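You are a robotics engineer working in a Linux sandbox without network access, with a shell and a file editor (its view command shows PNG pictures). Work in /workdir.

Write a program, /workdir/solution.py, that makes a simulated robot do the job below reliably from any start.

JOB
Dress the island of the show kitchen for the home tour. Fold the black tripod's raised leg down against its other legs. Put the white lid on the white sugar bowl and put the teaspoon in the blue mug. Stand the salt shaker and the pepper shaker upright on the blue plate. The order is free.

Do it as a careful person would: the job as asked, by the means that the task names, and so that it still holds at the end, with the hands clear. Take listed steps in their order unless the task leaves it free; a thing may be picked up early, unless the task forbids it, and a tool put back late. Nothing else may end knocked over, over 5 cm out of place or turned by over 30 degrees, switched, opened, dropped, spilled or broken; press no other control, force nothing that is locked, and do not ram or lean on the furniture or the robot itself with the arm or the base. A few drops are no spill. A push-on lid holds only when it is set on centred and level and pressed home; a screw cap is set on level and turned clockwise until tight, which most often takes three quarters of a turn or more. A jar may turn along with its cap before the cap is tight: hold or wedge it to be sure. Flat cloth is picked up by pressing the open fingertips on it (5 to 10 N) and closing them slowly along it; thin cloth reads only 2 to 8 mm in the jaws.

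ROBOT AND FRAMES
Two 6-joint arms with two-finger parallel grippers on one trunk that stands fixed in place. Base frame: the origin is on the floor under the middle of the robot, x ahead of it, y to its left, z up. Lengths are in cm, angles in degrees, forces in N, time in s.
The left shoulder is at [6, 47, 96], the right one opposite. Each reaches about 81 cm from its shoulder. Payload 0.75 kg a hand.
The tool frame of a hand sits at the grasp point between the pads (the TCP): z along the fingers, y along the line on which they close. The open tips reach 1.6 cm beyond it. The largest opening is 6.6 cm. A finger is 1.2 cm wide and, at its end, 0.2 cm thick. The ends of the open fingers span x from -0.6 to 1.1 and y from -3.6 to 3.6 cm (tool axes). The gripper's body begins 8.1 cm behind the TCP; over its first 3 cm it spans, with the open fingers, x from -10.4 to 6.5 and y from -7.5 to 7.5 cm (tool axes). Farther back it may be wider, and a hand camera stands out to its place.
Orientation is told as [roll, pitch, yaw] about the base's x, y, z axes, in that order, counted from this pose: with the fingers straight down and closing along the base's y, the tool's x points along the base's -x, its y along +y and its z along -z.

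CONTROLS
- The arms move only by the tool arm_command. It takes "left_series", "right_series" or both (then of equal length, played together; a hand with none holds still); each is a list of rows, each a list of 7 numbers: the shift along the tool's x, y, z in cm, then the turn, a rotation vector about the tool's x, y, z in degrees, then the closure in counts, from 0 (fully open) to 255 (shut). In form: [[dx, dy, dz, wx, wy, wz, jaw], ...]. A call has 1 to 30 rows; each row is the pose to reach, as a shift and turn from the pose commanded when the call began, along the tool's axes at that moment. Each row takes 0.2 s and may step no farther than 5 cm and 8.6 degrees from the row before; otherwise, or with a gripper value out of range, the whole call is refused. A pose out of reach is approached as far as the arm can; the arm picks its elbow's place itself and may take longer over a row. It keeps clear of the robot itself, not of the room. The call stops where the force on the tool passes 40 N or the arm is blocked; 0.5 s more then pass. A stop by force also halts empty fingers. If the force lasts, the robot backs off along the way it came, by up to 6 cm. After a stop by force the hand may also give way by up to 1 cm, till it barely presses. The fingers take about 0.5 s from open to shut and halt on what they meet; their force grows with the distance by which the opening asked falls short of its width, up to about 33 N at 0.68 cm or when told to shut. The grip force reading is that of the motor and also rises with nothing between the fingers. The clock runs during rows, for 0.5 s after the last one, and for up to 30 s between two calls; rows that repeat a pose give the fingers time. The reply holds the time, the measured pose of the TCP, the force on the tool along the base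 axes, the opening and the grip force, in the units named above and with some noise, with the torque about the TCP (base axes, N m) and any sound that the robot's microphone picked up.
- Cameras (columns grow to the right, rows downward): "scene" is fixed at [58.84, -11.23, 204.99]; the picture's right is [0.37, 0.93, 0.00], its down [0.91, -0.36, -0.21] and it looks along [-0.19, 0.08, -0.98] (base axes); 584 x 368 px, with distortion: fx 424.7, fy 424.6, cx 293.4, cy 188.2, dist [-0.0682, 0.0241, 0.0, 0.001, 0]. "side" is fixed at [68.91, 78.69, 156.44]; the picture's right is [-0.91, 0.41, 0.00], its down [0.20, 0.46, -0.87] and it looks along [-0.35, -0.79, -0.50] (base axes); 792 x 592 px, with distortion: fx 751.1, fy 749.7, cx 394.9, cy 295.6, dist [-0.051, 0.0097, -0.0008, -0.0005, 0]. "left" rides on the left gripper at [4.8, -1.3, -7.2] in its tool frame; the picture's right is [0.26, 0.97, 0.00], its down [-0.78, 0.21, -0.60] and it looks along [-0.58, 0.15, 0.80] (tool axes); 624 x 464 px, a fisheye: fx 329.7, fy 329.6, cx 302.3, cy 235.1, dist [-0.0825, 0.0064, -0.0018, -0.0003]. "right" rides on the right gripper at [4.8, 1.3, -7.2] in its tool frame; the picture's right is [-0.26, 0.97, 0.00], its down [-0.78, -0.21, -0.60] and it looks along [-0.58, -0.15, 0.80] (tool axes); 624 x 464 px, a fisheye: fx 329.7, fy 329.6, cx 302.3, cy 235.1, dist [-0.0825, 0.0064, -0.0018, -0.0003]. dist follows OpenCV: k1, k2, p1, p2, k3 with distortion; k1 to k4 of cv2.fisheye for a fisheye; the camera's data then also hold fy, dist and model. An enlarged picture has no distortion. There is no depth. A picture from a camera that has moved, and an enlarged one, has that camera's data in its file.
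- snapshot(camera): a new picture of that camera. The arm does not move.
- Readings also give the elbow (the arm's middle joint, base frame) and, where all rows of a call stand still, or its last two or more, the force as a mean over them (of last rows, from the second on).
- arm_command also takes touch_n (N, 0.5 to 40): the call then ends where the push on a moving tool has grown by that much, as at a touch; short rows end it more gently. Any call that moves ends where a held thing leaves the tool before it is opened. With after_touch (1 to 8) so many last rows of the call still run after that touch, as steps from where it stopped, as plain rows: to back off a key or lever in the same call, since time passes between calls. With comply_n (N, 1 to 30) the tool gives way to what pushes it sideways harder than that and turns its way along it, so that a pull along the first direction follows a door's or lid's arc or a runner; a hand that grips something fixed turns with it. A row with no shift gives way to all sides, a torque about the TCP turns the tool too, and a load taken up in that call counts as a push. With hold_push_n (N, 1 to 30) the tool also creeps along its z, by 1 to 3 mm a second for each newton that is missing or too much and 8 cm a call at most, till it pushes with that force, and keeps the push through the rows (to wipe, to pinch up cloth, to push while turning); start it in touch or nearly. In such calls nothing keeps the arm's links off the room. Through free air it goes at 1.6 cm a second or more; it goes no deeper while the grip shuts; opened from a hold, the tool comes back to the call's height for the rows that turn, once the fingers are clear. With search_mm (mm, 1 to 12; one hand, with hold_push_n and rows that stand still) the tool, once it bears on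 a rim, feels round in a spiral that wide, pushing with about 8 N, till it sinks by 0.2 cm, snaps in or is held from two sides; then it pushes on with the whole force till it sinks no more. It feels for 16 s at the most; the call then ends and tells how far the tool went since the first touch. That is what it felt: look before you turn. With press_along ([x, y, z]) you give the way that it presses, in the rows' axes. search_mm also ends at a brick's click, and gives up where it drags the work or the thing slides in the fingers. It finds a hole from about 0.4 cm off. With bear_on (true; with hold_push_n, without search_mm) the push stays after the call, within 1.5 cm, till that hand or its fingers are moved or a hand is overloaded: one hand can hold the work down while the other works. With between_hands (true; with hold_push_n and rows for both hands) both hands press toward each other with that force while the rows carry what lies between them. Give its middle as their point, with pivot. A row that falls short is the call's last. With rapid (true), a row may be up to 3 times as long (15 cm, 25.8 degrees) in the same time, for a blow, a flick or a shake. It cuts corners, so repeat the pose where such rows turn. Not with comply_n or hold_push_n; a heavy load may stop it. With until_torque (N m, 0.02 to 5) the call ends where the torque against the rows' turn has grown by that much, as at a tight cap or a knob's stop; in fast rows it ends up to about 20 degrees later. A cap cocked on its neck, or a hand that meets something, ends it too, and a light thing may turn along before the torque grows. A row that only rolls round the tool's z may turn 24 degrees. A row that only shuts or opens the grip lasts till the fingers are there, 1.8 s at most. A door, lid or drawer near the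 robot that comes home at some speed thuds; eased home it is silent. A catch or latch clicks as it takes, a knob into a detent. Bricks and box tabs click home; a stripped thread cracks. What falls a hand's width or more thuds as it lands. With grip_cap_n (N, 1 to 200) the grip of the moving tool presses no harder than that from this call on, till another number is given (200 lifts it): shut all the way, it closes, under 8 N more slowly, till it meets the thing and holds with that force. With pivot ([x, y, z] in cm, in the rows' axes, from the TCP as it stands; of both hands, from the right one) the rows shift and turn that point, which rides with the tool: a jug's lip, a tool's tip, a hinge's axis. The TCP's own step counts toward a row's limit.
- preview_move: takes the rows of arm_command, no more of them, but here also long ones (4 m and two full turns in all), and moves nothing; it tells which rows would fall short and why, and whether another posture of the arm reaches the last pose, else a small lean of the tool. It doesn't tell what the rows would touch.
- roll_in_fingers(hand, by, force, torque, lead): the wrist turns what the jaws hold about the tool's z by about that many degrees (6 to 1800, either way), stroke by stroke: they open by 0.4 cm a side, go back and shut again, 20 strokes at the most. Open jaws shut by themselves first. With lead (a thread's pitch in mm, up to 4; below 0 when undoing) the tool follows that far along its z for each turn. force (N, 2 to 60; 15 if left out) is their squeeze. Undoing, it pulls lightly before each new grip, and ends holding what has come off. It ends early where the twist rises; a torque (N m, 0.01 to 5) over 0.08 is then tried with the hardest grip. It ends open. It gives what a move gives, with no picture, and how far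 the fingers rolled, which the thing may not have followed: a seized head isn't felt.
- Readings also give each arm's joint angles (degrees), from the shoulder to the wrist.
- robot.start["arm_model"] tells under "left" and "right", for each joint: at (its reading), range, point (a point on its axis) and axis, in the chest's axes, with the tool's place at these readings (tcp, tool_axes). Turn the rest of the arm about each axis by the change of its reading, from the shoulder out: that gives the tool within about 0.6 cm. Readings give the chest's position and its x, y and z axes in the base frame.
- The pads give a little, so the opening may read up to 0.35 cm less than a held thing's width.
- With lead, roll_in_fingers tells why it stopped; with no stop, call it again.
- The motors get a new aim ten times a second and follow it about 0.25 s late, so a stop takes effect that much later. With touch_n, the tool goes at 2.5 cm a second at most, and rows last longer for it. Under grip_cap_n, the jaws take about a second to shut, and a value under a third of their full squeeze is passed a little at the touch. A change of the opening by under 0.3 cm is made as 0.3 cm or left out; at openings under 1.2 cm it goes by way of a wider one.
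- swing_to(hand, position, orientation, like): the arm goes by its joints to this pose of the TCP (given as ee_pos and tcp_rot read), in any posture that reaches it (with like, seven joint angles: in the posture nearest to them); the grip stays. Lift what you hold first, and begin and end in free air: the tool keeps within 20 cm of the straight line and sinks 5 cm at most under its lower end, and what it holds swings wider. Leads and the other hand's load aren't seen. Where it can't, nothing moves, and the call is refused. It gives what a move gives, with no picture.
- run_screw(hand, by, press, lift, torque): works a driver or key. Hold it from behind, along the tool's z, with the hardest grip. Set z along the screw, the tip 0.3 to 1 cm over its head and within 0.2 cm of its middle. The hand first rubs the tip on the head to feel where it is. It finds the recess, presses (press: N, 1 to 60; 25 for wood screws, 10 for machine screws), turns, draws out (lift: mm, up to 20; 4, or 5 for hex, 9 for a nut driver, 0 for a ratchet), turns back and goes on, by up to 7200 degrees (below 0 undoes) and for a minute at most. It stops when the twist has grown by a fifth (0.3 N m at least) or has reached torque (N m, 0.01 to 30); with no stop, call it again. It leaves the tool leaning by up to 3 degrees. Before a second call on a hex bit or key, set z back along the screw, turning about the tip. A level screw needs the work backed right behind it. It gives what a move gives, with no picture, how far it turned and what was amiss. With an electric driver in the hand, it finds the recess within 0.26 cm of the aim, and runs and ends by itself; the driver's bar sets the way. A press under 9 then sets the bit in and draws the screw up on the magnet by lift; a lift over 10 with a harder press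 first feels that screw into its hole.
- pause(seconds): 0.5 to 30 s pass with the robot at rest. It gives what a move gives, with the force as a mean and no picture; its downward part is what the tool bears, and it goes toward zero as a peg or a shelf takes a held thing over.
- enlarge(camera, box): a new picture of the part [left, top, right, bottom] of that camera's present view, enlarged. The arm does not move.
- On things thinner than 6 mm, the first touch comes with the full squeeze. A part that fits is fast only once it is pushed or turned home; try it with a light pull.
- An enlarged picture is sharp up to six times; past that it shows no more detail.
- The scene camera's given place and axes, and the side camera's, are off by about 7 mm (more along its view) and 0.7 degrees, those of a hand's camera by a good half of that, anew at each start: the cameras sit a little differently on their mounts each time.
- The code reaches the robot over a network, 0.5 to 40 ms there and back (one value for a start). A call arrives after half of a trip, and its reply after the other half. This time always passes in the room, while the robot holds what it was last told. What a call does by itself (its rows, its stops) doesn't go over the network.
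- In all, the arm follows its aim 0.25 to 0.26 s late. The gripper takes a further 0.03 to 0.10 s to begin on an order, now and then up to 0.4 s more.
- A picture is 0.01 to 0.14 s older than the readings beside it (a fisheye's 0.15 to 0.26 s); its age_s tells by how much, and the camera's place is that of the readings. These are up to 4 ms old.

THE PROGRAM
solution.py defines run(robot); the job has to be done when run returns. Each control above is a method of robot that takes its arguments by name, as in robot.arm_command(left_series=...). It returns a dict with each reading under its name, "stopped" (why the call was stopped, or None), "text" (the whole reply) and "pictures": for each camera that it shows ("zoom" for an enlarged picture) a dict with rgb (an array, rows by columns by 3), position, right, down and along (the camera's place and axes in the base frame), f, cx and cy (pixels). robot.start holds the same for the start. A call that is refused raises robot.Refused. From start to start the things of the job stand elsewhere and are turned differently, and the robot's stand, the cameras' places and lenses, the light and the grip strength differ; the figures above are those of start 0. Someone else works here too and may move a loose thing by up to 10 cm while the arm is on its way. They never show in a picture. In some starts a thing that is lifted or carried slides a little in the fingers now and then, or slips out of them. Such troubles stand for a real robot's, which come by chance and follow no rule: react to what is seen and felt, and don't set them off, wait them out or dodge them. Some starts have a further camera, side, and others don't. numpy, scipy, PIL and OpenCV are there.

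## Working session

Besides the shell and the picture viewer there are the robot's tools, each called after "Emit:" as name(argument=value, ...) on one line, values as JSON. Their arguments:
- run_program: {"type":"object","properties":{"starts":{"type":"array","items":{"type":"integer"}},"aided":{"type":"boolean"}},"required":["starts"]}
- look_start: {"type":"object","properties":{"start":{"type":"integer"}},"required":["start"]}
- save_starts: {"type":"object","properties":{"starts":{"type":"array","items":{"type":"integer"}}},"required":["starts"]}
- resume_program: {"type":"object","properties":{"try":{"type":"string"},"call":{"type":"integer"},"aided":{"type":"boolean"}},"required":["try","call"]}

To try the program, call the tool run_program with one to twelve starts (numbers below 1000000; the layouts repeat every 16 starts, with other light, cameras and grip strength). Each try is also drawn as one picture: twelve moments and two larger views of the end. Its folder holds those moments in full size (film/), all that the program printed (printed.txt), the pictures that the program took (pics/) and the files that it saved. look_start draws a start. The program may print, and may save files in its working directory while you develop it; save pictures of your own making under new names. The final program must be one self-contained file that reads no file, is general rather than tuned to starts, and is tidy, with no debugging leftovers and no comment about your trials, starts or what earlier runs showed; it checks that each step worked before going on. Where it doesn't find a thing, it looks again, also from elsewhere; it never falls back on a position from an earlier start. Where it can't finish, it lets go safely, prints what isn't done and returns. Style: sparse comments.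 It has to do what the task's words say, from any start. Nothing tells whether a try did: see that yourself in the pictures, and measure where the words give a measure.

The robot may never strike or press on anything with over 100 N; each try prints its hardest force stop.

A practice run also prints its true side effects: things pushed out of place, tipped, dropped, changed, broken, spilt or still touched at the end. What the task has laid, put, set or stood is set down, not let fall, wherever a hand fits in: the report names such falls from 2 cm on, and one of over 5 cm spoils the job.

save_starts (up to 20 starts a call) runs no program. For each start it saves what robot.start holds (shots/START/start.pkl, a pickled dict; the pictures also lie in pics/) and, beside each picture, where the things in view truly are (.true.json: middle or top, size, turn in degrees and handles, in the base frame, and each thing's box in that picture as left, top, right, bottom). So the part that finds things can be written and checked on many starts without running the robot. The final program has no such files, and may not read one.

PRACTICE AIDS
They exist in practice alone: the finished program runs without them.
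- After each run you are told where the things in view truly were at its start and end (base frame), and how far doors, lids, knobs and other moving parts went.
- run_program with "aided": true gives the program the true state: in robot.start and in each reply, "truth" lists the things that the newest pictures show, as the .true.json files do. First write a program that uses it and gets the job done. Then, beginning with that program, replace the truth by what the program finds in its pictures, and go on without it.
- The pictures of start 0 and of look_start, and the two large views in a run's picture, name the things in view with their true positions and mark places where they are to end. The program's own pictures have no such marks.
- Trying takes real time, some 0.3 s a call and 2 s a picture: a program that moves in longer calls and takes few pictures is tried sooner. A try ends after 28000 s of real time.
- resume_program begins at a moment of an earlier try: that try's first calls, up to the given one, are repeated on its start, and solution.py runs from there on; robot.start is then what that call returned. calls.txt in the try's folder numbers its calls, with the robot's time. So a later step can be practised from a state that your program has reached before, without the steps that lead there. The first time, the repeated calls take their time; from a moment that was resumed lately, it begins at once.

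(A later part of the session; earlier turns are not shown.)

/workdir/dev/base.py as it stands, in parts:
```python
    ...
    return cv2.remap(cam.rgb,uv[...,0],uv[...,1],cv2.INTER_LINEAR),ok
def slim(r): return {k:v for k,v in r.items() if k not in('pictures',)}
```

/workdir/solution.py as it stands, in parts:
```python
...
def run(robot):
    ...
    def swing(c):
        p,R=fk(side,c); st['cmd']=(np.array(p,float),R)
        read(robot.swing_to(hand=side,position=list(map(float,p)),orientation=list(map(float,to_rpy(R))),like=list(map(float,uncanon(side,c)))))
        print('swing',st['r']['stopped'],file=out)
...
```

```bash
mkdir -p /workdir/dev/src; cd /workdir/dev/src; cat > 10_geometry.py <<'E'
"""Dress the island: fold the tripod's leg, lid on the bowl, spoon in the mug, shakers on the plate.

The overhead camera maps the counter and finds the things. Each hand camera is located on that
map by the counter's grain, which calibrates the arm. Lengths are in cm, angles in degrees.
"""
import copy
import itertools
import math
from dataclasses import dataclass, field, replace

import cv2
import numpy as np
from scipy import ndimage
from scipy.optimize import least_squares
from scipy.spatial.transform import Rotation

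TOP = 91.5
UP = np.array([0.0, 0.0, 1.0])
FINGERS_DOWN = np.diag([-1.0, 1.0, -1.0])


class Trouble(Exception):
    """A step did not go as planned; the caller looks again and starts it anew."""


# ---------------------------------------------------------------- geometry

def rot_x(angle):
    c, s = math.cos(math.radians(angle)), math.sin(math.radians(angle))
    return np.array([[1, 0, 0], [0, c, -s], [0, s, c]])


def rot_y(angle):
    c, s = math.cos(math.radians(angle)), math.sin(math.radians(angle))
    return np.array([[c, 0, s], [0, 1, 0], [-s, 0, c]])


def rot_z(angle):
    c, s = math.cos(math.radians(angle)), math.sin(math.radians(angle))
    return np.array([[c, -s, 0], [s, c, 0], [0, 0, 1]])


def from_rotvec(vector):
    return cv2.Rodrigues(np.radians(np.asarray(vector, float)))[0]


def to_rotvec(matrix):
    return Rotation.from_matrix(matrix).as_rotvec(degrees=True)


def norm(vector):
    return np.linalg.norm(vector, axis=-1)


def unit(vector):
    return vector / (norm(vector)[..., None] + 1e-12)


def heading(vector):
    return math.degrees(math.atan2(vector[1], vector[0]))


def angle_between(a, b):
    return math.degrees(math.acos(np.clip(unit(a) @ unit(b), -1, 1)))


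@dataclass
class Pose:
    p: np.ndarray
    R: np.ndarray = field(default_factory=lambda: np.eye(3))

    def __matmul__(self, other):
        return Pose(self.p + self.R @ other.p, self.R @ other.R)

    def inverse(self):
        return Pose(-self.R.T @ self.p, self.R.T)

    def apply(self, points):
        return np.asarray(points) @ self.R.T + self.p

    def shifted(self, by):
        return Pose(self.p + by, self.R)

    def nudged(self, by):
        """Shifted by by[:3] and turned about its own origin by the rotation vector by[3:]."""
        return Pose(self.p + by[:3], from_rotvec(by[3:]) @ self.R)

    def towards(self, other, share):
        return self.nudged(share * np.r_[other.p - self.p, to_rotvec(other.R @ self.R.T)])


def hand_axes(azimuth, tilt, roll=0.0):
    """Tool axes with the fingers leaning by tilt from straight down toward azimuth."""
    return rot_z(azimuth) @ rot_y(-tilt) @ FINGERS_DOWN @ rot_z(roll)


def meet_plane(origin, rays, height):
    return origin + rays * ((height - origin[2]) / np.minimum(rays[..., 2:], -0.02))


def robust_fit(residual, start, scales, prior=None, rounds=3):
    """Gauss-Newton with Cauchy weights on the rows of residual(x); prior holds x near start."""
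    x = np.array(start, float)
    stiffness = np.diag(1 / np.square(np.full(len(x), 100.0) if prior is None else prior))
    for scale in np.repeat(scales, rounds):
        r = residual(x)
        jacobian = np.stack([(residual(x + step) - r) / 1e-3 for step in 1e-3 * np.eye(len(x))], -1)
        weight = 1 / np.sqrt(scale ** 2 + np.square(r).sum(1))
        a = (jacobian * weight[:, None, None]).reshape(-1, len(x))
        b = (r * weight[:, None]).ravel()
        x = x - np.linalg.solve(a.T @ a + stiffness, a.T @ b + stiffness @ (x - start))
    return x


# ---------------------------------------------------------------- pictures

class View:
    """A picture with its lens and pose."""

    def __init__(self, picture):
        u, _, v = np.linalg.svd(np.array([picture[k] for k in ("right", "down", "along")], float).T)
        self.pose = Pose(np.array(picture["position"], float), u @ v)
        self.focal = np.array([picture["f"], picture.get("fy", picture["f"])], float)
        self.centre = np.array([picture["cx"], picture["cy"]], float)
        self.fisheye = picture.get("model") == "fisheye"
        self.dist = np.array(picture.get("dist", np.zeros(5)), float)
        self.rgb = picture["rgb"]

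    def placed(self, pose):
        other = copy.copy(self)
        other.pose = pose
        return other

    def project(self, points):
        x, y, z = np.moveaxis((np.asarray(points) - self.pose.p) @ self.pose.R, -1, 0)
        k = self.dist
        if self.fisheye:
            r = np.hypot(x, y) + 1e-9
            t = np.minimum(np.arctan2(r, z), 1.7)
            gain = t * np.polyval([k[3], k[2], k[1], k[0], 1], t * t) / r
            u, v = x * gain, y * gain
        else:
            x, y = x / np.maximum(z, 0.1), y / np.maximum(z, 0.1)
            r2 = np.minimum(x * x + y * y, 2.0)
            gain = np.polyval([k[4], k[1], k[0], 1], r2)
            u = x * gain + 2 * k[2] * x * y + k[3] * (r2 + 2 * x * x)
            v = y * gain + 2 * k[3] * x * y + k[2] * (r2 + 2 * y * y)
        return np.stack([u, v], -1) * self.focal + self.centre

    def shows(self, pixels, margin=2):
        height, width = self.rgb.shape[:2]
        inside = ((pixels >= margin) & (pixels < [width - 1 - margin, height - 1 - margin])).all(-1)
        if self.fisheye:
            inside &= norm(pixels - [width / 2, height / 2]) < 0.48 * width - margin
        return inside

    def sample(self, points):
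        """The colours at a grid of points in the room, and where they are in the picture."""
        pixels = self.project(points).astype(np.float32)
        colours = cv2.remap(self.rgb, pixels[..., 0], pixels[..., 1], cv2.INTER_LINEAR)
        return colours, self.shows(pixels) & colours.any(-1)


class Grid:
    """A level raster over the counter: rows run along x, columns along y."""

    def __init__(self, step, low=(16.0, -76.0), high=(96.0, 80.0)):
        self.step, self.low = step, np.array(low, float)
        self.shape = tuple(np.round((np.array(high) - low) / step).astype(int))

    def points(self, height):
        return self.at(np.moveaxis(np.indices(self.shape), 0, -1), height)

    def at(self, cells, height):
        flat = self.low + np.asarray(cells) * self.step
        return np.concatenate([flat, np.full(flat.shape[:-1] + (1,), height)], -1)

    def cells(self, points):
        return np.round((np.asarray(points)[..., :2] - self.low) / self.step).astype(int)


def blur(image, sigma):
    return cv2.GaussianBlur(image.astype(np.float32), (0, 0), sigma)


def overhead_mosaic(robot):
    """One sharp picture of the counter, joined from enlargements of the overhead camera."""
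    whole = View(robot.snapshot(camera="scene")["pictures"]["scene"])
    height, width = whole.rgb.shape[:2]
    focal = (whole.pose.p[2] - TOP) / 0.095
    zoom = focal / whole.focal[0]
    mosaic = copy.copy(whole)
    mosaic.focal, mosaic.dist, mosaic.fisheye = np.array([focal, focal]), np.zeros(5), False
    mosaic.centre = 1.08 * zoom * whole.centre
    size = (int(1.08 * zoom * width), int(1.08 * zoom * height))
    rays = (np.moveaxis(np.indices(size[::-1])[::-1], 0, -1) - mosaic.centre) / focal
    rays = np.dstack([rays, np.ones(size[::-1])]) @ whole.pose.R.T
    coarse, seen = whole.sample(whole.pose.p + 100 * rays)
    total, weights = 1e-3 * coarse * seen[..., None], np.full(size[::-1], 1e-3)

    counter = whole.project(Grid(4.0, (26, -62), (88, 66)).points(TOP)).reshape(-1, 2)
    span = np.array([width, height]) / zoom
    starts = [np.linspace(0, full - part, math.ceil(zoom * 1.06)) for full, part in zip((width, height), span)]
    for corner in map(np.array, itertools.product(*starts)):
        if ((counter > corner) & (counter < corner + span)).all(1).sum() < 3:
            continue
        box = [float(v) for v in (*corner, *(corner + span))]
        tile = View(robot.enlarge(camera="scene", box=box)["pictures"]["zoom"])
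        scale = focal / tile.focal[0]
        warp = np.c_[scale * np.eye(2), mosaic.centre - scale * tile.centre]
        feather = ndimage.distance_transform_cdt(np.pad(np.ones(tile.rgb.shape[:2], bool)[2:-2, 2:-2], 2))
        weight = cv2.warpAffine(np.minimum(feather, 12).astype(np.float32), warp, size)
        colours = cv2.warpAffine(tile.rgb, warp, size, flags=cv2.INTER_CUBIC)
        both = (weight > 1) & seen & (colours.max(-1) < 240) & (coarse.max(-1) < 240)
        if both.sum() > 500:
            gain = coarse[both].mean(0) / colours[both].mean(0)
            total += colours * gain * weight[..., None]
            weights += weight
    mosaic.rgb = np.clip(total / weights[..., None] + 0.5, 0, 255).astype(np.uint8)
    return mosaic


class GrainMap:
    """The counter's grain as seen from above; a hand camera is located by matching it."""

    def __init__(self, mosaic):
        self.levels = {step: self.grain(mosaic, Grid(step))[0] for step in (0.2, 0.1)}

    @staticmethod
    def grain(view, grid):
        colours, seen = view.sample(grid.points(TOP))
        light = np.log(colours.mean(-1) + 12) * seen
        fine, broad = (blur(light, s) / (blur(seen, s) + 1e-6) for s in (1.2, 8))
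        return (fine - broad) * seen, seen

    def matches(self, view, step, search, half=14):
        """Rays of the camera (its own axes) and the points of the counter that they show."""
        reference, whole = self.levels[step], Grid(step)
        radius = min(40.0, 3.6 * (view.pose.p[2] - TOP))
        border = half + search
        low = np.maximum(whole.cells(view.pose.p - radius), search)
        high = np.minimum(whole.cells(view.pose.p + radius), np.array(whole.shape) - search)
        if (high - low < 4 * half).any():
            return np.zeros((0, 3)), np.zeros((0, 3))
        image, seen = self.grain(view, Grid(step, whole.low + low * step, whole.low + high * step))
        complete = ndimage.minimum_filter(seen, 2 * half + 1, mode="constant")
        stride = int(np.clip(radius / step / 18, 7, 20))
        sources, targets = [], []
        for i, j in np.argwhere(complete[::stride, ::stride]) * stride:
            cell = low + (i, j)
            patch = image[i - half:i + half + 1, j - half:j + half + 1]
            if norm(whole.at(cell, TOP)[:2] - view.pose.p[:2]) > radius or patch.std() < 0.015:
                continue
            area = reference[cell[0] - border:cell[0] + border + 1, cell[1] - border:cell[1] + border + 1]
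            score = cv2.matchTemplate(area, patch, cv2.TM_CCOEFF_NORMED)
            _, best, _, (b, a) = cv2.minMaxLoc(score)
            if best > 0.55 and 0 < min(a, b) and max(a, b) < 2 * search:
                peak = [peak_offset(*score[a - 1:a + 2, b]) + a, peak_offset(*score[a, b - 1:b + 2]) + b]
                sources.append(cell)
                targets.append(cell + peak - search)
        sources, targets = (whole.at(np.reshape(c, (-1, 2)), TOP) for c in (sources, targets))
        return unit((sources - view.pose.p) @ view.pose.R), targets

    def locate(self, view, rough):
        """The matches that agree on one pose of the camera, or None."""
        stages = [(0.2, 32, (3, 1.5, 0.7, 0.3)), (0.2, 8, (0.7, 0.3))] if rough else []
        for step, search, scales in stages + [(0.1, 8, (0.4, 0.15)), (0.1, 3, (0.1, 0.06))]:
            rays, points = self.matches(view, step, search)
            if len(rays) < 15:
                return None

            def misses(change):
                pose = view.pose.nudged(change)
                return (meet_plane(pose.p, rays @ pose.R.T, TOP) - points)[:, :2]

            change = robust_fit(misses, np.zeros(6), scales, prior=[2, 2, 2, 5, 5, 5])
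            agree = norm(misses(change)) < 0.12
            view = view.placed(view.pose.nudged(change))
        if agree.sum() < 25 or agree.mean() < 0.65:
            return None
        keep = np.flatnonzero(agree)
        keep = keep[np.linspace(0, len(keep) - 1, min(len(keep), 60)).astype(int)]
        return rays[keep], points[keep]


def peak_offset(before, peak, after):
    return 0.5 * (before - after) / np.minimum(before - 2 * peak + after, -1e-9)
E
cat > 20_arm.py <<'E'


# ---------------------------------------------------------------- arms

UPPER_ARM, FOREARM, HAND_LENGTH, UPPER_ARM_LEAN = 30.585, 30.0, 20.0, 11.22
WRIST_TO_TOOL = np.array([[0.0, 0, 1], [0, 1, 0], [-1, 0, 0]])
JOINT_LOW = np.array([-150, -70, 28, -150, 12, -168])
JOINT_HIGH = np.array([150, 66, 165, 150, 122, 168])
FULL_GAP = 6.6

# A joint rests short of its aim by SAG per N m of weight, give or take its friction.
SAG = np.array([0, 0.192, 0.1, 0, 0.3, 0])
FRICTION = np.array([0.18, 0.3, 0.2, 0.12, 0.15, 0.15])
FRICTION_PER_LOAD = np.array([0, 0.094, 0.043, 0, 0.15, 0])
# With the elbow straighter than this, opposed friction in shoulder and elbow reads as a collision.
STRETCHED = 54.0

# Calibration of an arm: joint offsets, bending per N m, camera mount, place of the shoulder.
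CALIBRATION_PRIOR = np.r_[[1.5, 1, 1, 3, 3, 3], [0.08, 0.1, 0.3], [0.45] * 3, [0.25] * 3, [0.05] * 3]


class Arm:
    """One arm. Joints are waist, shoulder, elbow, forearm roll, wrist pitch and tool roll."""

    def __init__(self, robot, side):
        self.robot, self.side = robot, side
        self.outward = 1 if side == "left" else -1
        self.signs = np.array([-self.outward, 1, 1, -self.outward, 1, -self.outward])
        start = robot.start
        self.shoulder = np.add(start["arm_model"][side]["point"][1], start["chest position"])
        self.calibration = np.zeros(len(CALIBRATION_PRIOR))
        self.sightings = []
        self.learned = {1: np.zeros(6), 0: np.zeros(6), -1: np.zeros(6)}
        self.senses = np.zeros(6, int)
        self.jaw = 0
        self.take_readings(start)
        self.aim, self.aim_known = self.chain(self.read)[0], False
        self.mount = self.aim.inverse() @ View(start["pictures"][side]).pose

    def chain(self, q):
        """Nominal tool pose, and a point on each joint's axis with its direction."""
        waist = rot_z(q[0])
        elbow = self.shoulder + waist @ rot_y(q[1] + UPPER_ARM_LEAN)[:, 2] * UPPER_ARM
        forearm = waist @ rot_y(q[1] + q[2] - 90)
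        wrist = elbow + forearm[:, 0] * FOREARM
        rolled = forearm @ rot_x(q[3])
        tool = rolled @ rot_y(q[4]) @ rot_x(q[5]) @ WRIST_TO_TOOL
        points = np.array([self.shoulder, self.shoulder, elbow, wrist, wrist, wrist])
        axes = np.array([UP, waist[:, 1], waist[:, 1], forearm[:, 0], rolled[:, 1], tool[:, 2]])
        return Pose(wrist + tool[:, 2] * HAND_LENGTH, tool), points, axes

    def solve(self, pose):
        """Nominal joints for a tool pose, elbow up; None if it is too far."""
        wrist = pose.p - pose.R[:, 2] * HAND_LENGTH - self.shoulder
        far = norm(wrist)
        if not 12 < far < UPPER_ARM + FOREARM - 0.02:
            return None
        lift = math.acos((UPPER_ARM ** 2 + far ** 2 - FOREARM ** 2) / (2 * UPPER_ARM * far))
        bend = math.acos((far ** 2 - UPPER_ARM ** 2 - FOREARM ** 2) / (2 * UPPER_ARM * FOREARM))
        shoulder = math.degrees(math.acos(wrist[2] / far) - lift) - UPPER_ARM_LEAN
        elbow = math.degrees(bend) + UPPER_ARM_LEAN
        m = (rot_z(heading(wrist)) @ rot_y(shoulder + elbow - 90)).T @ pose.R @ WRIST_TO_TOOL.T
        pitch = math.degrees(math.acos(np.clip(m[0, 0], -1, 1)))
        return np.array([heading(wrist), shoulder, elbow, heading([-m[2, 0], m[1, 0]]), pitch,
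                         heading([m[0, 2], m[0, 1]])])

    def weights(self, q):
        """Torque of the arm's own weight about each joint, in N m."""
        tool, points, axes = self.chain(q)
        middles = np.array([(points[1] + points[2]) / 2, (points[2] + points[3]) / 2, points[3] + 8 * tool.R[:, 2]])
        carried = np.array([[1, 1, 1]] * 2 + [[0, 1, 1]] + [[0, 0, 1]] * 3) * [0.8, 0.8, 0.9]
        levers = carried @ middles - carried.sum(1)[:, None] * points
        return 0.0981 * (axes[:, 1] * levers[:, 0] - axes[:, 0] * levers[:, 1])

    def joint_errors(self, q, calibration):
        return calibration[:6] + np.insert(calibration[6:9], [0, 2, 3], 0) * self.weights(q)

    def true_pose(self, read, calibration=None):
        calibration = self.calibration if calibration is None else calibration
        return self.chain(read + self.joint_errors(read, calibration))[0].shifted(calibration[15:])

    def camera_pose(self, read, calibration):
        return self.true_pose(read, calibration) @ self.mount.nudged(calibration[9:15])

    def joints_for(self, pose):
        """The readings at which the tool truly has this pose; None if it cannot get there."""
        q = self.solve(pose.shifted(-self.calibration[15:]))
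        if q is None:
            return None
        q = q - self.joint_errors(q, self.calibration)
        return q if ((q > JOINT_LOW) & (q < JOINT_HIGH)).all() else None

    @property
    def pose(self):
        return self.true_pose(self.read)

    def take_readings(self, reply):
        q = np.delete(reply[self.side + "_joint angles"], 2) * self.signs
        turn = Rotation.from_euler("xyz", reply[self.side + "_tcp_rot"], degrees=True).as_matrix() @ FINGERS_DOWN
        tool, points, axes = self.chain(q)
        jacobian = np.r_[np.radians(np.cross(axes, tool.p - points).T) / 0.015, axes.T / 0.1, np.eye(6) / 0.08]
        error = np.r_[(reply[self.side + "_ee_pos"] - tool.p) / 0.015, to_rotvec(turn @ tool.R.T) / 0.1, np.zeros(6)]
        self.read = q + np.linalg.lstsq(jacobian, error, rcond=None)[0]
        self.gap = reply[self.side + "_finger_gap"]

    def aim_for(self, q, senses):
        """The aim that brings the joints to rest at q when they get there turning in these senses."""
        load = self.weights(q)
        learned = np.array([self.learned[s][j] for j, s in enumerate(senses)])
        return q - SAG * load + senses * (FRICTION + FRICTION_PER_LOAD * np.abs(load)) + learned

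    def swing(self, q):
        """A free-air move to an absolute pose, after which the commanded pose is known."""
        senses = np.sign(q - self.read).astype(int)
        aim = self.aim_for(q, senses)
        tool = self.chain(aim)[0]
        angles = Rotation.from_matrix(tool.R @ FINGERS_DOWN).as_euler("xyz", degrees=True)
        reply = self.robot.swing_to(hand=self.side, position=tool.p.tolist(), orientation=angles.tolist(),
                                    like=np.insert(aim * self.signs, 2, 0).tolist())
        self.take_readings(reply)
        self.aim, self.aim_known, self.senses = tool, True, senses
        self.check(reply)

    def check(self, reply):
        if reply["stopped"]:
            self.aim, self.aim_known = self.chain(self.read)[0], False
            self.senses = np.zeros(6, int)
            raise Trouble(f"the {self.side} arm stopped: {reply['stopped']}")

    def send(self, aims, **options):
        """Command a list of (tool pose, jaw) pairs, cut into rows and calls that the robot takes."""
        rows, last = [], self.aim
        for pose, jaw in aims:
            count = math.ceil(max(norm(pose.p - last.p) / 4.5, norm(to_rotvec(pose.R @ last.R.T)) / 8, 1e-9))
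            rows += [(last.towards(pose, (k + 1) / count), jaw) for k in range(count)]
            last = pose
        for part in np.array_split(np.arange(len(rows)), math.ceil(len(rows) / 30)):
            back = self.aim.inverse()
            steps = [(back @ rows[k][0], rows[k][1]) for k in part]
            series = [[*step.p.tolist(), *to_rotvec(step.R).tolist(), int(jaw)] for step, jaw in steps]
            reply = self.robot.arm_command(**{self.side + "_series": series}, **options)
            self.aim, self.jaw = rows[part[-1]]
            self.take_readings(reply)
            self.check(reply)

    def follow(self, path, learn=True):
        """Drive the readings through a list of joint vectors, one a row, allowing for friction."""
        aims, last, senses = [], self.read, self.senses
        for q in path:
            turning = np.abs(q - last) > 0.02
            senses = np.where(turning, np.sign(q - last), senses).astype(int)
            if min(q[2], last[2]) < STRETCHED and senses[1] * senses[2] < 0:
                stairs, senses = self.stairs(last, q, senses)
                aims += stairs
            else:
                aims.append(self.aim_for(q, senses))
            last = q
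        self.send([(self.chain(aim)[0], self.jaw) for aim in aims + aims[-1:] * 2])
        self.senses = senses
        if learn:
            for j, sense in enumerate(senses):
                self.learned[sense][j] += 0.7 * np.clip(last[j] - self.read[j], -0.5, 0.5) * abs(sense)

    def stairs(self, start, end, senses):
        """Turn shoulder and elbow by turns, the one that lifts the hand first, the other relaxed."""
        first, second = (1, 2) if senses[1] < 0 else (2, 1)
        count = math.ceil(max(min(abs(end - start)[1:3]), 0.01) / 0.6)
        aims = []
        for k in range(count):
            before, after = (start + (end - start) * share / count for share in (k, k + 1))
            halfway = after.copy()
            halfway[second] = before[second]
            for q, resting in ((halfway, second), (after, first)):
                state = np.where(np.arange(6) == resting, 0, senses)
                aims += [self.aim_for(q, state)] * 2
        return aims, state

    def line(self, goal, step=1.0):
        """Joint vectors along the straight line to a pose, slowing toward its end."""
        here = self.pose
        length = max(norm(goal.p - here.p) / step, norm(to_rotvec(goal.R @ here.R.T)) / (4 * step))
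        count = math.ceil(length + 1.5) if length > 0.3 else 1
        shares = 1 - np.linspace(1, 0, count + 1)[1:] ** 1.5
        path = [self.joints_for(here.towards(goal, share)) for share in shares]
        if any(q is None for q in path) or np.abs(np.diff([self.read] + path, axis=0)).max() > 40:
            raise Trouble(f"the {self.side} arm cannot move straight there")
        return path

    def move(self, goal, step=1.0, within=None, learn=True):
        """Move straight to a pose; with within, correct until the tool is that near."""
        self.follow(self.line(goal, step), learn)
        for _ in range(4 if within else 0):
            if norm(goal.p - self.pose.p) < within:
                break
            self.follow(self.line(goal), learn)

    def open_to(self, gap, rows=1):
        jaws = np.linspace(self.jaw, 255 * (1 - gap / FULL_GAP), rows + 1)[1:]
        self.send([(self.aim, round(jaw)) for jaw in [*jaws, jaws[-1]]])

    def picture(self):
        """A picture of the hand camera at its calibrated pose, and the readings that go with it."""
        view = View(self.robot.snapshot(camera=self.side)["pictures"][self.side])
        read = self.solve(view.pose @ self.mount.inverse())
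        return view.placed(self.camera_pose(read, self.calibration)), read

    def sight_errors(self, calibration, move_points=None):
        """By how much the matched rays miss their points on the counter, in standard deviations."""
        errors = []
        for read, rays, points in self.sightings:
            camera = self.camera_pose(read, calibration)
            towards = ((move_points(points) if move_points else points) - camera.p) @ camera.R
            spread = np.hypot(0.0015, 0.04 / norm(towards))
            errors.append(((unit(towards) - rays) / spread[:, None]).ravel())
        return np.concatenate(errors + [calibration / CALIBRATION_PRIOR])

    def look(self, grain, rough=False):
        """Take a picture and, if the counter's grain shows in it, refine the calibration."""
        view, read = self.picture()
        found = grain.locate(view, rough)
        if found:
            self.sightings.append((read, *found))
            self.calibration = least_squares(self.sight_errors, self.calibration, x_scale=CALIBRATION_PRIOR,
                                             max_nfev=6).x
        return view.placed(self.camera_pose(read, self.calibration))


def calibrate_overhead(arms, given):
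    """Fit the overhead camera's pose together with both arms; returns its correction."""
    prior = np.array([0.5, 0.5, 1.0, 0.5, 0.5, 0.5])

    def mover(change):
        pose = given.nudged(change)
        return lambda points: meet_plane(pose.p, (points - given.p) @ given.R @ pose.R.T, TOP)

    def errors(x):
        parts = [arm.sight_errors(c, mover(x[:6])) for arm, c in zip(arms, np.split(x[6:], len(arms)))]
        return np.concatenate(parts + [x[:6] / prior])

    start = np.concatenate([np.zeros(6)] + [arm.calibration for arm in arms])
    x = least_squares(errors, start, x_scale=np.r_[prior, np.tile(CALIBRATION_PRIOR, len(arms))], max_nfev=10).x
    for arm, calibration in zip(arms, np.split(x[6:], len(arms))):
        arm.calibration = calibration
        arm.sightings = [(read, rays, mover(x[:6])(points)) for read, rays, points in arm.sightings]
    return x[:6]
E
cat > ../t_calib.py <<'E'

import pickle,time
CALIBRATION_VIEWS = [(42, 22, 114, 0, 0, 0), (47, 14, 114, 0, 8, 90), (46, 24, 114, 0, 5, -90), (42, 16, 116, 45, 30, -150),
                     (52, 30, 116, -45, 30, 150), (56, 4, 115, 0, 40, 0), (38, 8, 116, 0, 35, 160), (50, 22, 116, 40, 35, 0)]
def run(robot):
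    arms=[Arm(robot,s) for s in ('left','right')]; out=open('log.txt','w'); D={'pics':[]}
    def park(a): a.swing(a.joints_for(Pose(np.array([23,a.outward*64,118.]),hand_axes(a.outward*45,0))))
    for a in arms: park(a)
    t=time.time(); mosaic=overhead_mosaic(robot); grain=GrainMap(mosaic); print('mosaic',time.time()-t,file=out)
    for a in arms:
        for x,y,z,az,tilt,roll in CALIBRATION_VIEWS:
            p=np.array([x,y*a.outward,z],float); o=a.outward
            q=a.joints_for(Pose(p,hand_axes(heading(p-a.shoulder)-o*az,tilt,o*roll)))
            if q is None: print('no',x,y,file=out); continue
            a.swing(q); a.follow([q]); t=time.time(); n=len(a.sightings); c0=a.calibration.copy()
            v=a.look(grain,rough=True); D['pics'].append((a.side,a.read,v))
            print(a.side,len(a.sightings)-n,np.round(a.true_pose(a.read,c0).p-a.pose.p,2),np.round(a.sight_errors(a.calibration).std(),2),round(time.time()-t,1),file=out)
        park(a)
    D['raw']=[list(a.sightings) for a in arms]
    t=time.time(); ch=calibrate_overhead(arms,mosaic.pose); print(np.round(ch,2),time.time()-t,file=out)
    for a in arms: print(np.round(a.calibration,2),a.sight_errors(a.calibration).std(),file=out)
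    D.update(mosaic=mosaic.__dict__|{'pose':(mosaic.pose.p,mosaic.pose.R)},change=ch,cal=[a.calibration for a in arms],start={k:v for k,v in robot.start.items()})
    D['pics']=[(s,r,v.__dict__|{'pose':(v.pose.p,v.pose.R)}) for s,r,v in D['pics']]
    pickle.dump(D,open('data.pkl','wb'))
E
cd /workdir; cat dev/src/10* dev/src/20* dev/t_calib.py > solution.py; python3 -c "import solution"
```

```text
(no output)
```

Emit:
run_program(starts=[12], aided=true)

```text
start 12: the program ran to its end; ended at 70 s after 53 calls; force stops 0; side effects: none; picture: runs/007_start12/film.png
truly, at the start (base frame, cm): third tripod leg middle [33.1, 17.7, 102.1], turned to 45.0 degrees (shut 0.0, open 52.0); sugar bowl lid middle [36.4, 8.8, 93.3], turned -47.0 degrees; sugar bowl middle [66.3, 8.1, 94.7], turned -58.0 degrees; teaspoon middle [32.8, -12.3, 92.2], turned 69.0 degrees; mug blue top [45.0, -8.7, 92.2], turned -102.0 degrees; pepper shaker middle [31.1, 35.1, 95.9], turned 104.0 degrees; side plate top [53.6, 49.5, 92.1], turned -48.0 degrees; salt shaker middle [34.3, 46.4, 95.9], turned -102.0 degrees; first tripod leg middle [30.4, 21.5, 93.0], turned to 7.7 degrees (shut 0.0, open 52.0); second tripod leg middle [30.8, 17.2, 92.8], turned to 2.2 degrees (shut 0.0, open 52.0); phone tripod middle [49.1, 21.0, 94.8], turned 97.0 degrees; price card middle [57.5, -46.0, 96.2], turned -93.0 degrees; tripod extension middle [54.0, 21.5, 95.1], slid to 0.0 (shut 0.0, open 15.0); dial middle [57.5, -30.0, 96.3], turned to 0.0 degrees (shut 0.0, open 355.0); kitchen timer middle [57.5, -30.0, 93.2], turned -90.0 degrees; lid middle [70.0, -53.0, 112.5], turned -90.0 degrees
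truly, at the end (base frame, cm): third tripod leg middle [33.1, 17.7, 102.1], turned to 45.0 degrees (shut 0.0, open 52.0); sugar bowl lid middle [36.4, 8.8, 93.3], turned -47.0 degrees; sugar bowl middle [66.3, 8.1, 94.7], turned -58.0 degrees; teaspoon middle [32.8, -12.3, 92.2], turned 69.0 degrees; mug blue top [45.0, -8.7, 92.2], turned -102.0 degrees; pepper shaker middle [31.1, 35.1, 95.9], turned 104.0 degrees; side plate top [53.6, 49.5, 92.1], turned -48.0 degrees; salt shaker middle [34.3, 46.4, 95.9], turned -102.0 degrees; mobile phone middle [38.0, -88.0, 91.9], turned -90.0 degrees; side plate middle [53.6, 49.5, 92.5], turned -48.0 degrees; price card middle [57.5, -46.0, 96.2], turned -93.0 degrees
truly, parts that move: third tripod leg turns from 0 (shut) to 52 (open) degrees: 45 at the start, 45 to 45 on the way, 45 at the end; first tripod leg turns from 0 (shut) to 52 (open) degrees: 7.7 at the start, 7.7 to 7.7 on the way, 7.7 at the end; second tripod leg turns from 0 (shut) to 52 (open) degrees: 2.2 at the start, 2.2 to 2.2 on the way, 2.2 at the end; tripod extension slides from 0 (shut) to 150 (open) mm: 0 at the start, 0 to 0 on the way, 0 at the end; dial turns from 0 (shut) to 355 (open) degrees: 0 at the start, 0 to 0 on the way, 0 at the end; toaster browning dial turns from 0 (shut) to 250 (open) degrees: 100 at the start, 100 to 100 on the way, 100 at the end; tripod thumb screw turns from 0 (shut) to 120 (open) degrees: 0 at the start, 0 to 0 on the way, 0 at the end; phone clamp jaw slides from 0 (shut) to 28 (open) mm: -0 at the start, -0 to -0 on the way, -0 at the end
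```

```bash
cd /workdir; cat runs/007_start12/log.txt
```

```text
mosaic 14.796558856964111
left 1 [ 0.66  0.27 -0.19] 0.26 2.4
no 47 14
left 1 [ 0.37 -0.12 -0.35] 0.3 2.1
left 1 [-0.24  0.01  0.43] 0.37 2.4
left 1 [ 0.11 -0.07 -0.07] 0.4 2.9
no 56 4
left 1 [ 0.03  0.03 -0.02] 0.41 2.7
left 1 [-0.03 -0.01  0.11] 0.41 1.9
right 1 [ 1.14  0.18 -0.81] 0.25 2.2
no 47 14
right 1 [ 0.47  0.16 -0.48] 0.27 2.2
right 1 [-0.54 -0.03  1.23] 0.74 2.4
right 1 [ 0.25  0.26 -0.13] 0.77 2.6
no 56 4
right 1 [ 0.24 -0.18 -0.1 ] 0.98 2.5
right 0 [0. 0. 0.] 0.98 1.9
[ 0.71  0.38  0.03  0.12 -0.13  0.68] 0.41112184524536133
[-0.42 -0.05 -0.    1.89  0.73 -1.37 -0.01  0.03 -0.07 -0.32 -0.24 -0.25
 -0.28 -0.06 -0.    0.   -0.    0.  ] 0.2727040519365338
[-0.17  0.76 -0.34  0.94  0.34 -1.02 -0.06  0.02  0.25  0.39 -0.02 -0.64
 -0.17  0.09 -0.   -0.01 -0.   -0.02] 0.3006417770232002
```

```bash
cd /workdir; cat > dev/design.py <<'E'
import sys,pickle; sys.path.insert(0,'/workdir')
from solution import *
np.set_printoptions(precision=2,suppress=True,linewidth=160)
class Rb: start=pickle.load(open('shots/12/start.pkl','rb'))
a=Arm(Rb,'right'); v=View(Rb.start['pictures']['right']); rng=np.random.default_rng(0); n=18
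G=Grid(2.5,(32,-40),(85,30)).points(TOP).reshape(-1,3); given=View(Rb.start['pictures']['scene']).pose
def info(q):
    cam=a.camera_pose(q,np.zeros(n)); vv=v.placed(cam); px=vv.project(G); ok=vv.shows(px,15)&(norm((G-cam.p)[:,:2])<min(40,3.0*(cam.p[2]-TOP)))&(px[:,1]<140+300*(abs(px[:,0]-310)<80))
    if ok.sum()<60: return None
    P=G[rng.choice(np.flatnonzero(ok),60,replace=False)]; a.sightings=[(q,unit((P-cam.p)@cam.R),P)]
    def f(x):
        pose=given.nudged(x[n:]); return a.sight_errors(x[:n],lambda p:meet_plane(pose.p,(p-given.p)@given.R@pose.R.T,TOP))[:-n]
    J=np.stack([(f(e*1e-3)-f(e*0))/1e-3 for e in np.eye(n+6)],1); return J.T@J/2
work=[a.joints_for(Pose(np.array(p,float),hand_axes(heading(np.array(p)-a.shoulder)+az,t,r))) for p,az,t,r in[((40,-25,93),0,0,0),((40,-25,93),60,30,180-30),((45,-12,95),0,55,0),((68,-15,100),0,60,0),((50,-35,104),0,50,0),((35,-5,97),0,0,0)]]
Js=[]
for q in work:
    if q is None: continue
    p0=a.true_pose(q,np.zeros(n)).p; ray=(p0-given.p)@given.R
    def f(x):
        pose=given.nudged(x[n:]); d=a.true_pose(q,x[:n]).p-meet_plane(pose.p,ray@pose.R.T,p0[2]); return d
    Js.append(np.stack([(f(e*1e-3)-f(e*0))/1e-3 for e in np.eye(n+6)],1))
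Js=np.concatenate(Js); H0=np.diag(1/np.r_[CALIBRATION_PRIOR,.5,.5,1,.5,.5,.5]**2)
C=[]
while len(C)<1500:
    c=(rng.integers(7,12)*5,rng.integers(0,8)*5,int(rng.choice([113,115])),rng.integers(-6,7)*15,rng.integers(0,6)*10,rng.integers(-5,7)*30)
    p=np.array([c[0],-c[1],c[2]],float); pose=Pose(p,hand_axes(heading(p-a.shoulder)+c[3],c[4],-c[5])); q=a.joints_for(pose)
    if q is None or q[2]<62 or q[4]>116 or q[4]<25 or abs(q[3])>100 or abs(q[5])>160: continue
    pts=pose.apply([[-11,0,-9],[6.5,0,-7],[0,7.5,-7],[0,-7.5,-7],[0,3.6,1.6],[0,-3.6,1.6],[0,0,-20]])
    if pts[:,2].min()<111.2 or pts[:,0].max()>58 or pts[:,1].max()>5: continue
    H=info(q)
    if H is not None: C.append((c,H,q))
def cost(H): return np.sqrt(np.diag(Js@np.linalg.inv(H)@Js.T))
for N in(5,7,9):
    sel=list(range(N))
    for it in range(3):
        for k in range(N):
            H=H0+sum(C[i][1] for j,i in enumerate(sel) if j!=k); sel[k]=int(np.argmin([(cost(H+c[1])**2).sum() for c in C]))
    print(N,cost(H0+sum(C[i][1] for i in sel)).reshape(-1,3).max(0)*10,'mm')
    for i in sel: print('  ',tuple(map(int,C[i][0])),C[i][2].round())
E
python3 dev/design.py
```

```text
5 [0.45 0.33 0.51] mm
   (45, 25, 115, -75, 50, -150) [  49.   16.   66.  -51.   99. -124.]
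   (35, 30, 115, 30, 30, 90) [  19.  -19.   97.   20.   79. -131.]
   (55, 35, 115, 0, 50, 150) [  14.   -1.   88.    0.   43. -150.]
   (50, 15, 113, 45, 50, 0) [ 22.  18.  65.  44.  71. -64.]
   (35, 20, 113, 90, 40, 180) [ 25.  12.  70.  40. 108.  81.]
7 [0.34 0.24 0.38] mm
   (40, 0, 113, -30, 50, 0) [ 64.  19.  64. -35.  59.  47.]
   (35, 35, 115, 30, 50, 0) [ -0. -31. 115.  42.  67. -60.]
   (50, 35, 113, 75, 50, 0) [ -4.  17.  68.  50.  97. -89.]
   (55, 20, 115, 0, 50, 150) [  29.    9.   74.   -0.   46. -150.]
   (35, 20, 113, 90, 40, 180) [ 25.  12.  70.  40. 108.  81.]
   (35, 35, 115, 45, 50, -150) [ -5. -24. 110.  48.  79.  74.]
   (35, 35, 115, -45, 40, 150) [ 45. -22. 104. -37.  82. -83.]
9 [0.28 0.21 0.33] mm
   (40, 0, 113, -30, 50, 0) [ 64.  19.  64. -35.  59.  47.]
   (35, 35, 115, 30, 50, 0) [ -0. -31. 115.  42.  67. -60.]
   (50, 35, 113, 75, 50, 0) [ -4.  17.  68.  50.  97. -89.]
   (55, 20, 115, -15, 50, 150) [  34.   11.   72.  -20.   50. -123.]
   (35, 20, 113, 90, 40, 180) [ 25.  12.  70.  40. 108.  81.]
   (35, 35, 115, 45, 50, -150) [ -5. -24. 110.  48.  79.  74.]
   (50, 15, 113, 45, 50, 0) [ 22.  18.  65.  44.  71. -64.]
   (35, 30, 115, -60, 30, -150) [  47.  -10.   89.  -29.   93. -137.]
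   (45, 25, 115, -75, 50, -150) [  49.   16.   66.  -51.   99. -124.]
```

```bash
cd /workdir/dev/src; cat > 30_route.py <<'E'


# ---------------------------------------------------------------- keeping clear

# Cross-sections of a finger: tool z, lowest and highest x, inner and outer y beyond half the gap.
FINGER = np.array([[1.6, -0.25, 0.85, 0.0, 0.25], [0.0, -0.9, 1.25, 0.1, 0.8], [-2.0, -1.6, 1.7, 0.25, 1.75],
                   [-4.0, -2.35, 2.6, 0.4, 2.5], [-5.5, -2.75, 2.75, 0.5, 2.65], [-7.0, -2.1, 2.1, 0.5, 2.65]])
PAD = np.array([0.3, 0.0, 1.0])


def box_points(*ranges, spacing=1.5):
    axes = [np.linspace(low, high, math.ceil((high - low) / spacing) + 1) for low, high in ranges]
    points = np.array(list(itertools.product(*axes)))
    return points[(points[..., None] == np.array(ranges)).any((1, 2))]


def finger_points(gap):
    depths = np.r_[1.6, 1.0, np.arange(0.3, -7.1, -0.9)]
    sections = zip(depths, *(np.interp(-depths, -FINGER[:, 0], FINGER[:, k]) for k in range(1, 5)))
    return np.array([[x, side * (gap / 2 + y), z] for z, x0, x1, y0, y1 in sections
                     for x in (x0, (x0 + x1) / 2, x1) for y in (y0, y1) for side in (-1, 1)])


HAND_BODY = np.concatenate([box_points((-2.2, 2.2), (-7.6, 7.6), (-10, -7)),
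                            box_points((-3.4, 3.4), (-2.6, 2.6), (-22, -10), spacing=2.3),
                            box_points((-11, -5), (-2.5, 2.5), (-14, -9), spacing=2.0),
                            box_points((4.2, 6.4), (-2.3, 2.3), (-8.8, -7.0))])


@dataclass
class Obstacles:
    """Upright posts (x, y, radius, top) and rods (two ends, radius) over a level floor."""
    posts: list = field(default_factory=list)
    rods: list = field(default_factory=list)
    floor: float = TOP

    def __add__(self, other):
        return Obstacles(self.posts + other.posts, self.rods + other.rods, max(self.floor, other.floor))

    def clearance(self, points, floor=True):
        least = points[:, 2].min() - self.floor if floor else np.inf
        if self.posts:
            posts = np.array(self.posts)
            out = norm(points[:, None, :2] - posts[:, :2]) - posts[:, 2]
            above = points[:, None, 2] - posts[:, 3]
            apart = np.hypot(np.maximum(out, 0), np.maximum(above, 0)) + np.minimum(np.maximum(out, above), 0)
            least = min(least, apart.min())
        if self.rods:
            start, end, radius = map(np.array, zip(*self.rods))
            offset, span = points[:, None] - start, end - start
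            along = np.clip((offset * span).sum(-1) / np.square(span).sum(-1), 0, 1)
            least = min(least, (norm(offset - along[..., None] * span) - radius).min())
        return least


def arm_clearance(arm, q, obstacles, outline):
    """Least distance from the obstacles of the forearm and of the outline that rides with the tool."""
    _, joints, _ = arm.chain(q)
    return min(obstacles.clearance(arm.true_pose(q).apply(outline)),
               obstacles.clearance(np.linspace(joints[2], joints[3], 9)) - 3.8)


def joint_path(arm, start, end):
    count = math.ceil(max(np.abs(end - start).max() / 6, norm(arm.true_pose(end).p - arm.true_pose(start).p) / 2.5, 1))
    return list(np.linspace(start, end, count + 1)[1:])


def straight_path(arm, start, end):
    a, b = arm.true_pose(start), arm.true_pose(end)
    count = math.ceil(max(norm(b.p - a.p) / 2, norm(to_rotvec(b.R @ a.R.T)) / 5, 1))
    path = [arm.joints_for(a.towards(b, (k + 1) / count)) for k in range(count - 1)] + [end]
    if any(q is None for q in path) or np.abs(np.diff([start] + path, axis=0)).max() > 25:
        return joint_path(arm, start, end)
    return path


def raised(arm, q, height):
    """Joints that hold the tool at this height over its place, drawn in or tipped up where needed."""
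    pose = arm.true_pose(q)
    if height <= pose.p[2] + 0.05:
        return q
    out = unit((pose.p - arm.shoulder) * [1, 1, 0])
    for tip, back in itertools.product((0, 10, 20, 35), (0, 2, 4, 7)):
        higher = arm.joints_for(pose.nudged(np.r_[UP * (height - pose.p[2]) - back * out, tip * np.cross(out, UP)]))
        if higher is not None and higher[2] > min(q[2], STRETCHED) - 6 and np.abs(higher - q).max() < 90:
            return higher
    return None


def route(arm, start, end, obstacles, outline, margin=1.8, level=False):
    """The lowest way between two joint vectors that keeps clear; with level, in a straight line."""
    needed = [min(margin, arm_clearance(arm, q, obstacles, outline)) - 0.15 for q in (start, end)]
    low, high = sorted(arm.true_pose(q).p[2] for q in (start, end))
    for height in [low] + [high + rise for rise in (0, 2, 4, 6, 9, 12, 16, 21)]:
        a, b = raised(arm, start, height), raised(arm, end, height)
        if a is None or b is None:
            continue
        legs = [straight_path(arm, start, a), (straight_path if level else joint_path)(arm, a, b),
                straight_path(arm, b, end)]
        across = np.interp(np.arange(len(legs[1])) + 1, [0, 2, len(legs[1]) - 2, len(legs[1])],
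                           [needed[0], margin - 0.15, margin - 0.15, needed[1]]) if len(legs[1]) > 4 else min(needed)
        limits = np.r_[np.full(len(legs[0]), needed[0]), np.broadcast_to(across, len(legs[1])),
                       np.full(len(legs[2]), needed[1])]
        path = legs[0] + legs[1] + legs[2]
        if all(arm_clearance(arm, q, obstacles, outline) >= limit for q, limit in zip(path, limits)):
            return path + [end]
    return None
E
cat > ../t_calib.py <<'E'

import pickle,time
CALIBRATION_VIEWS = [(42, 25, 114, 0, 0, 0), (35, 35, 115, 30, 50, 0), (50, 35, 114, 75, 50, 0), (35, 20, 114, 90, 40, -165),
                     (35, 35, 115, 45, 50, -150), (55, 20, 115, 0, 50, 150), (35, 35, 115, -45, 40, 150), (40, 5, 114, -30, 50, 0)]
def run(robot):
    arms=[Arm(robot,s) for s in ('left','right')]; out=open('log.txt','w'); D={'pics':[]}
    slab=Obstacles(floor=109); outline=np.r_[HAND_BODY,finger_points(FULL_GAP)]
    def parked(a): return a.joints_for(Pose(np.array([23,a.outward*64,118.]),hand_axes(a.outward*45,0)))
    for a in arms: a.swing(parked(a))
    t=time.time(); mosaic=overhead_mosaic(robot); grain=GrainMap(mosaic); print('mosaic',time.time()-t,file=out)
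    for a in arms:
        for x,y,z,az,tilt,roll in CALIBRATION_VIEWS:
            p=np.array([x,y*a.outward,z],float); o=a.outward
            q=a.joints_for(Pose(p,hand_axes(heading(p-a.shoulder)-o*az,tilt,o*roll)))
            path=None if q is None else route(a,a.read,q,slab,outline)
            if path is None: print('no',x,y,q,file=out); continue
            a.follow(path); t=time.time(); n=len(a.sightings); c0=a.calibration.copy()
            v=a.look(grain,rough=True); D['pics'].append((a.side,a.read,v))
            print(a.side,len(path),np.round(q-a.read,2),len(a.sightings)-n,np.round(a.true_pose(a.read,c0).p-a.pose.p,2),np.round(a.sight_errors(a.calibration).std(),2),round(time.time()-t,1),file=out)
        a.follow(route(a,a.read,parked(a),slab,outline))
    D['raw']=[list(a.sightings) for a in arms]
    t=time.time(); ch=calibrate_overhead(arms,mosaic.pose); print(np.round(ch,2),time.time()-t,file=out)
    for a in arms: print(np.round(a.calibration,2),a.sight_errors(a.calibration).std(),file=out)
    D.update(mosaic=mosaic.__dict__|{'pose':(mosaic.pose.p,mosaic.pose.R)},change=ch,cal=[a.calibration for a in arms],start={k:v for k,v in robot.start.items()})
    D['pics']=[(s,r,v.__dict__|{'pose':(v.pose.p,v.pose.R)}) for s,r,v in D['pics']]
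    pickle.dump(D,open('data.pkl','wb'))
E
cd /workdir; cat dev/src/[123]0* dev/t_calib.py > solution.py; python3 -c "import solution"
```

```text
(no output)
```

Emit:
run_program(starts=[0], aided=true)

```text
start 0: the program ran to its end; ended at 153 s after 55 calls; force stops 0; side effects: none; picture: runs/008_start0/film.png
truly, at the start (base frame, cm): third tripod leg middle [38.1, -17.3, 102.1], turned to 45.0 degrees (shut 0.0, open 52.0); sugar bowl lid middle [36.6, -29.8, 93.3], turned 167.0 degrees; sugar bowl middle [54.8, -27.6, 94.7], turned 173.0 degrees; teaspoon middle [42.0, -42.8, 92.2], turned -65.0 degrees; mug blue top [53.1, -45.0, 92.2], turned -94.0 degrees; pepper shaker middle [38.8, 6.7, 95.9], turned -53.0 degrees; side plate top [65.4, 3.2, 92.1], turned 18.0 degrees; salt shaker middle [47.6, 23.3, 95.9], turned -103.0 degrees; second tripod leg middle [35.8, -17.8, 92.8], turned to 2.2 degrees (shut 0.0, open 52.0); first tripod leg middle [35.4, -13.5, 93.0], turned to 7.7 degrees (shut 0.0, open 52.0); phone tripod middle [54.1, -14.0, 94.8], turned 97.0 degrees; tripod extension middle [59.0, -13.5, 95.1], slid to 0.0 (shut 0.0, open 15.0); mug middle [53.0, -46.8, 96.2], turned -94.0 degrees
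truly, at the end (base frame, cm): third tripod leg middle [38.1, -17.3, 102.1], turned to 45.0 degrees (shut 0.0, open 52.0); sugar bowl lid middle [36.6, -29.8, 93.3], turned 167.0 degrees; sugar bowl middle [54.8, -27.6, 94.7], turned 173.0 degrees; teaspoon middle [42.0, -42.8, 92.2], turned -65.0 degrees; mug blue top [53.1, -45.0, 92.2], turned -94.0 degrees; pepper shaker middle [38.8, 6.7, 95.9], turned -53.0 degrees; side plate top [65.4, 3.2, 92.1], turned 18.0 degrees; salt shaker middle [47.6, 23.3, 95.9], turned -103.0 degrees; mug middle [53.0, -46.8, 96.2], turned -94.0 degrees; dial middle [62.5, -65.0, 96.3], turned to 0.0 degrees (shut 0.0, open 355.0)
truly, parts that move: third tripod leg turns from 0 (shut) to 52 (open) degrees: 45 at the start, 45 to 45 on the way, 45 at the end; second tripod leg turns from 0 (shut) to 52 (open) degrees: 2.2 at the start, 2.2 to 2.2 on the way, 2.2 at the end; first tripod leg turns from 0 (shut) to 52 (open) degrees: 7.7 at the start, 7.7 to 7.7 on the way, 7.7 at the end; tripod extension slides from 0 (shut) to 150 (open) mm: 0 at the start, 0 to 0 on the way, 0 at the end; dial turns from 0 (shut) to 355 (open) degrees: 0 at the start, 0 to 0 on the way, 0 at the end; tripod thumb screw turns from 0 (shut) to 120 (open) degrees: 0 at the start, 0 to 0 on the way, 0 at the end; phone clamp jaw slides from 0 (shut) to 28 (open) mm: -0 at the start, -0 to -0 on the way, -0 at the end; tripod head turns from 0 (shut) to 85 (open) degrees: 85 at the start, 85 to 85 on the way, 85 at the end
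```

```bash
cd /workdir; cat runs/008_start0/log.txt
```

```text
mosaic 9.492554903030396
left 21 [ 0.14  0.08  0.2   0.09  0.18 -0.06] 1 [ 0.75  0.42 -0.85] 0.25 2.5
left 14 [-0.33 -0.26 -0.02 -0.14 -0.38 -0.44] 1 [-0.29 -0.62  0.16] 0.32 1.7
left 12 [ 0.18  0.17 -0.38 -0.44  0.37  0.17] 1 [ 0.57  0.42 -0.27] 0.46 1.7
left 30 [-0.03  0.59 -0.54 -0.32  0.45 -0.05] 1 [0.12 0.09 0.17] 0.6 2.4
left 10 [ 0.12 -0.53  0.85 -0.02 -0.51  0.1 ] 1 [0.32 0.11 0.08] 0.97 2.3
left 43 [-0.1   0.1   0.35  0.79  0.06 -0.18] 1 [-0.25  0.08 -0.07] 1.07 1.9
left 15 [-0.03 -0.15  0.03  0.38 -0.21 -0.1 ] 1 [0.01 0.   0.02] 1.05 2.4
left 26 [ 0.01  0.11  0.01  0.21 -0.02 -0.07] 0 [0. 0. 0.] 1.05 1.7
right 21 [-0.17  0.17  0.11  0.1   0.27  0.11] 1 [ 0.02  0.27 -0.34] 0.38 2.3
right 14 [ 0.14 -0.38  0.07  0.28 -0.19  0.06] 1 [ 0.67 -0.64 -0.07] 0.69 1.6
right 12 [ 0.1   0.17 -0.08  0.17  0.01 -0.04] 0 [0. 0. 0.] 0.69 1.7
right 31 [ 0.19  0.28 -0.43 -0.11  0.04  0.04] 1 [ 0.09  0.78 -0.36] 0.82 2.6
right 10 [-0.3  -0.23  0.34  0.04 -0.13  0.03] 1 [ 0.1   0.92 -0.37] 1.38 1.9
right 41 [ 0.01  0.38  0.21  0.04 -0.19 -0.2 ] 1 [-0.12 -0.27  0.13] 1.32 2.2
right 15 [-0.37 -0.23 -0.25 -0.11 -0.11 -0.01] 1 [ 0.02  0.19 -0.01] 1.32 2.2
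right 25 [ 0.23  0.03 -0.1  -0.72  0.48  0.26] 1 [ 0.01 -0.    0.09] 1.25 1.9
[-0.07  0.4  -1.38  0.28 -0.34 -0.52] 0.8623452186584473
[-0.12 -0.56  0.88  0.68 -0.92  1.01  0.03 -0.06  0.06 -0.13  0.14 -0.67
 -0.1   0.01  0.   -0.    0.04  0.05] 0.29493902075131784
[-0.43 -0.19  0.16  1.84 -0.32 -0.45  0.02 -0.04  0.09 -0.55  0.04  0.53
 -0.02 -0.29 -0.01  0.   -0.04  0.02] 0.40997891738707043
```

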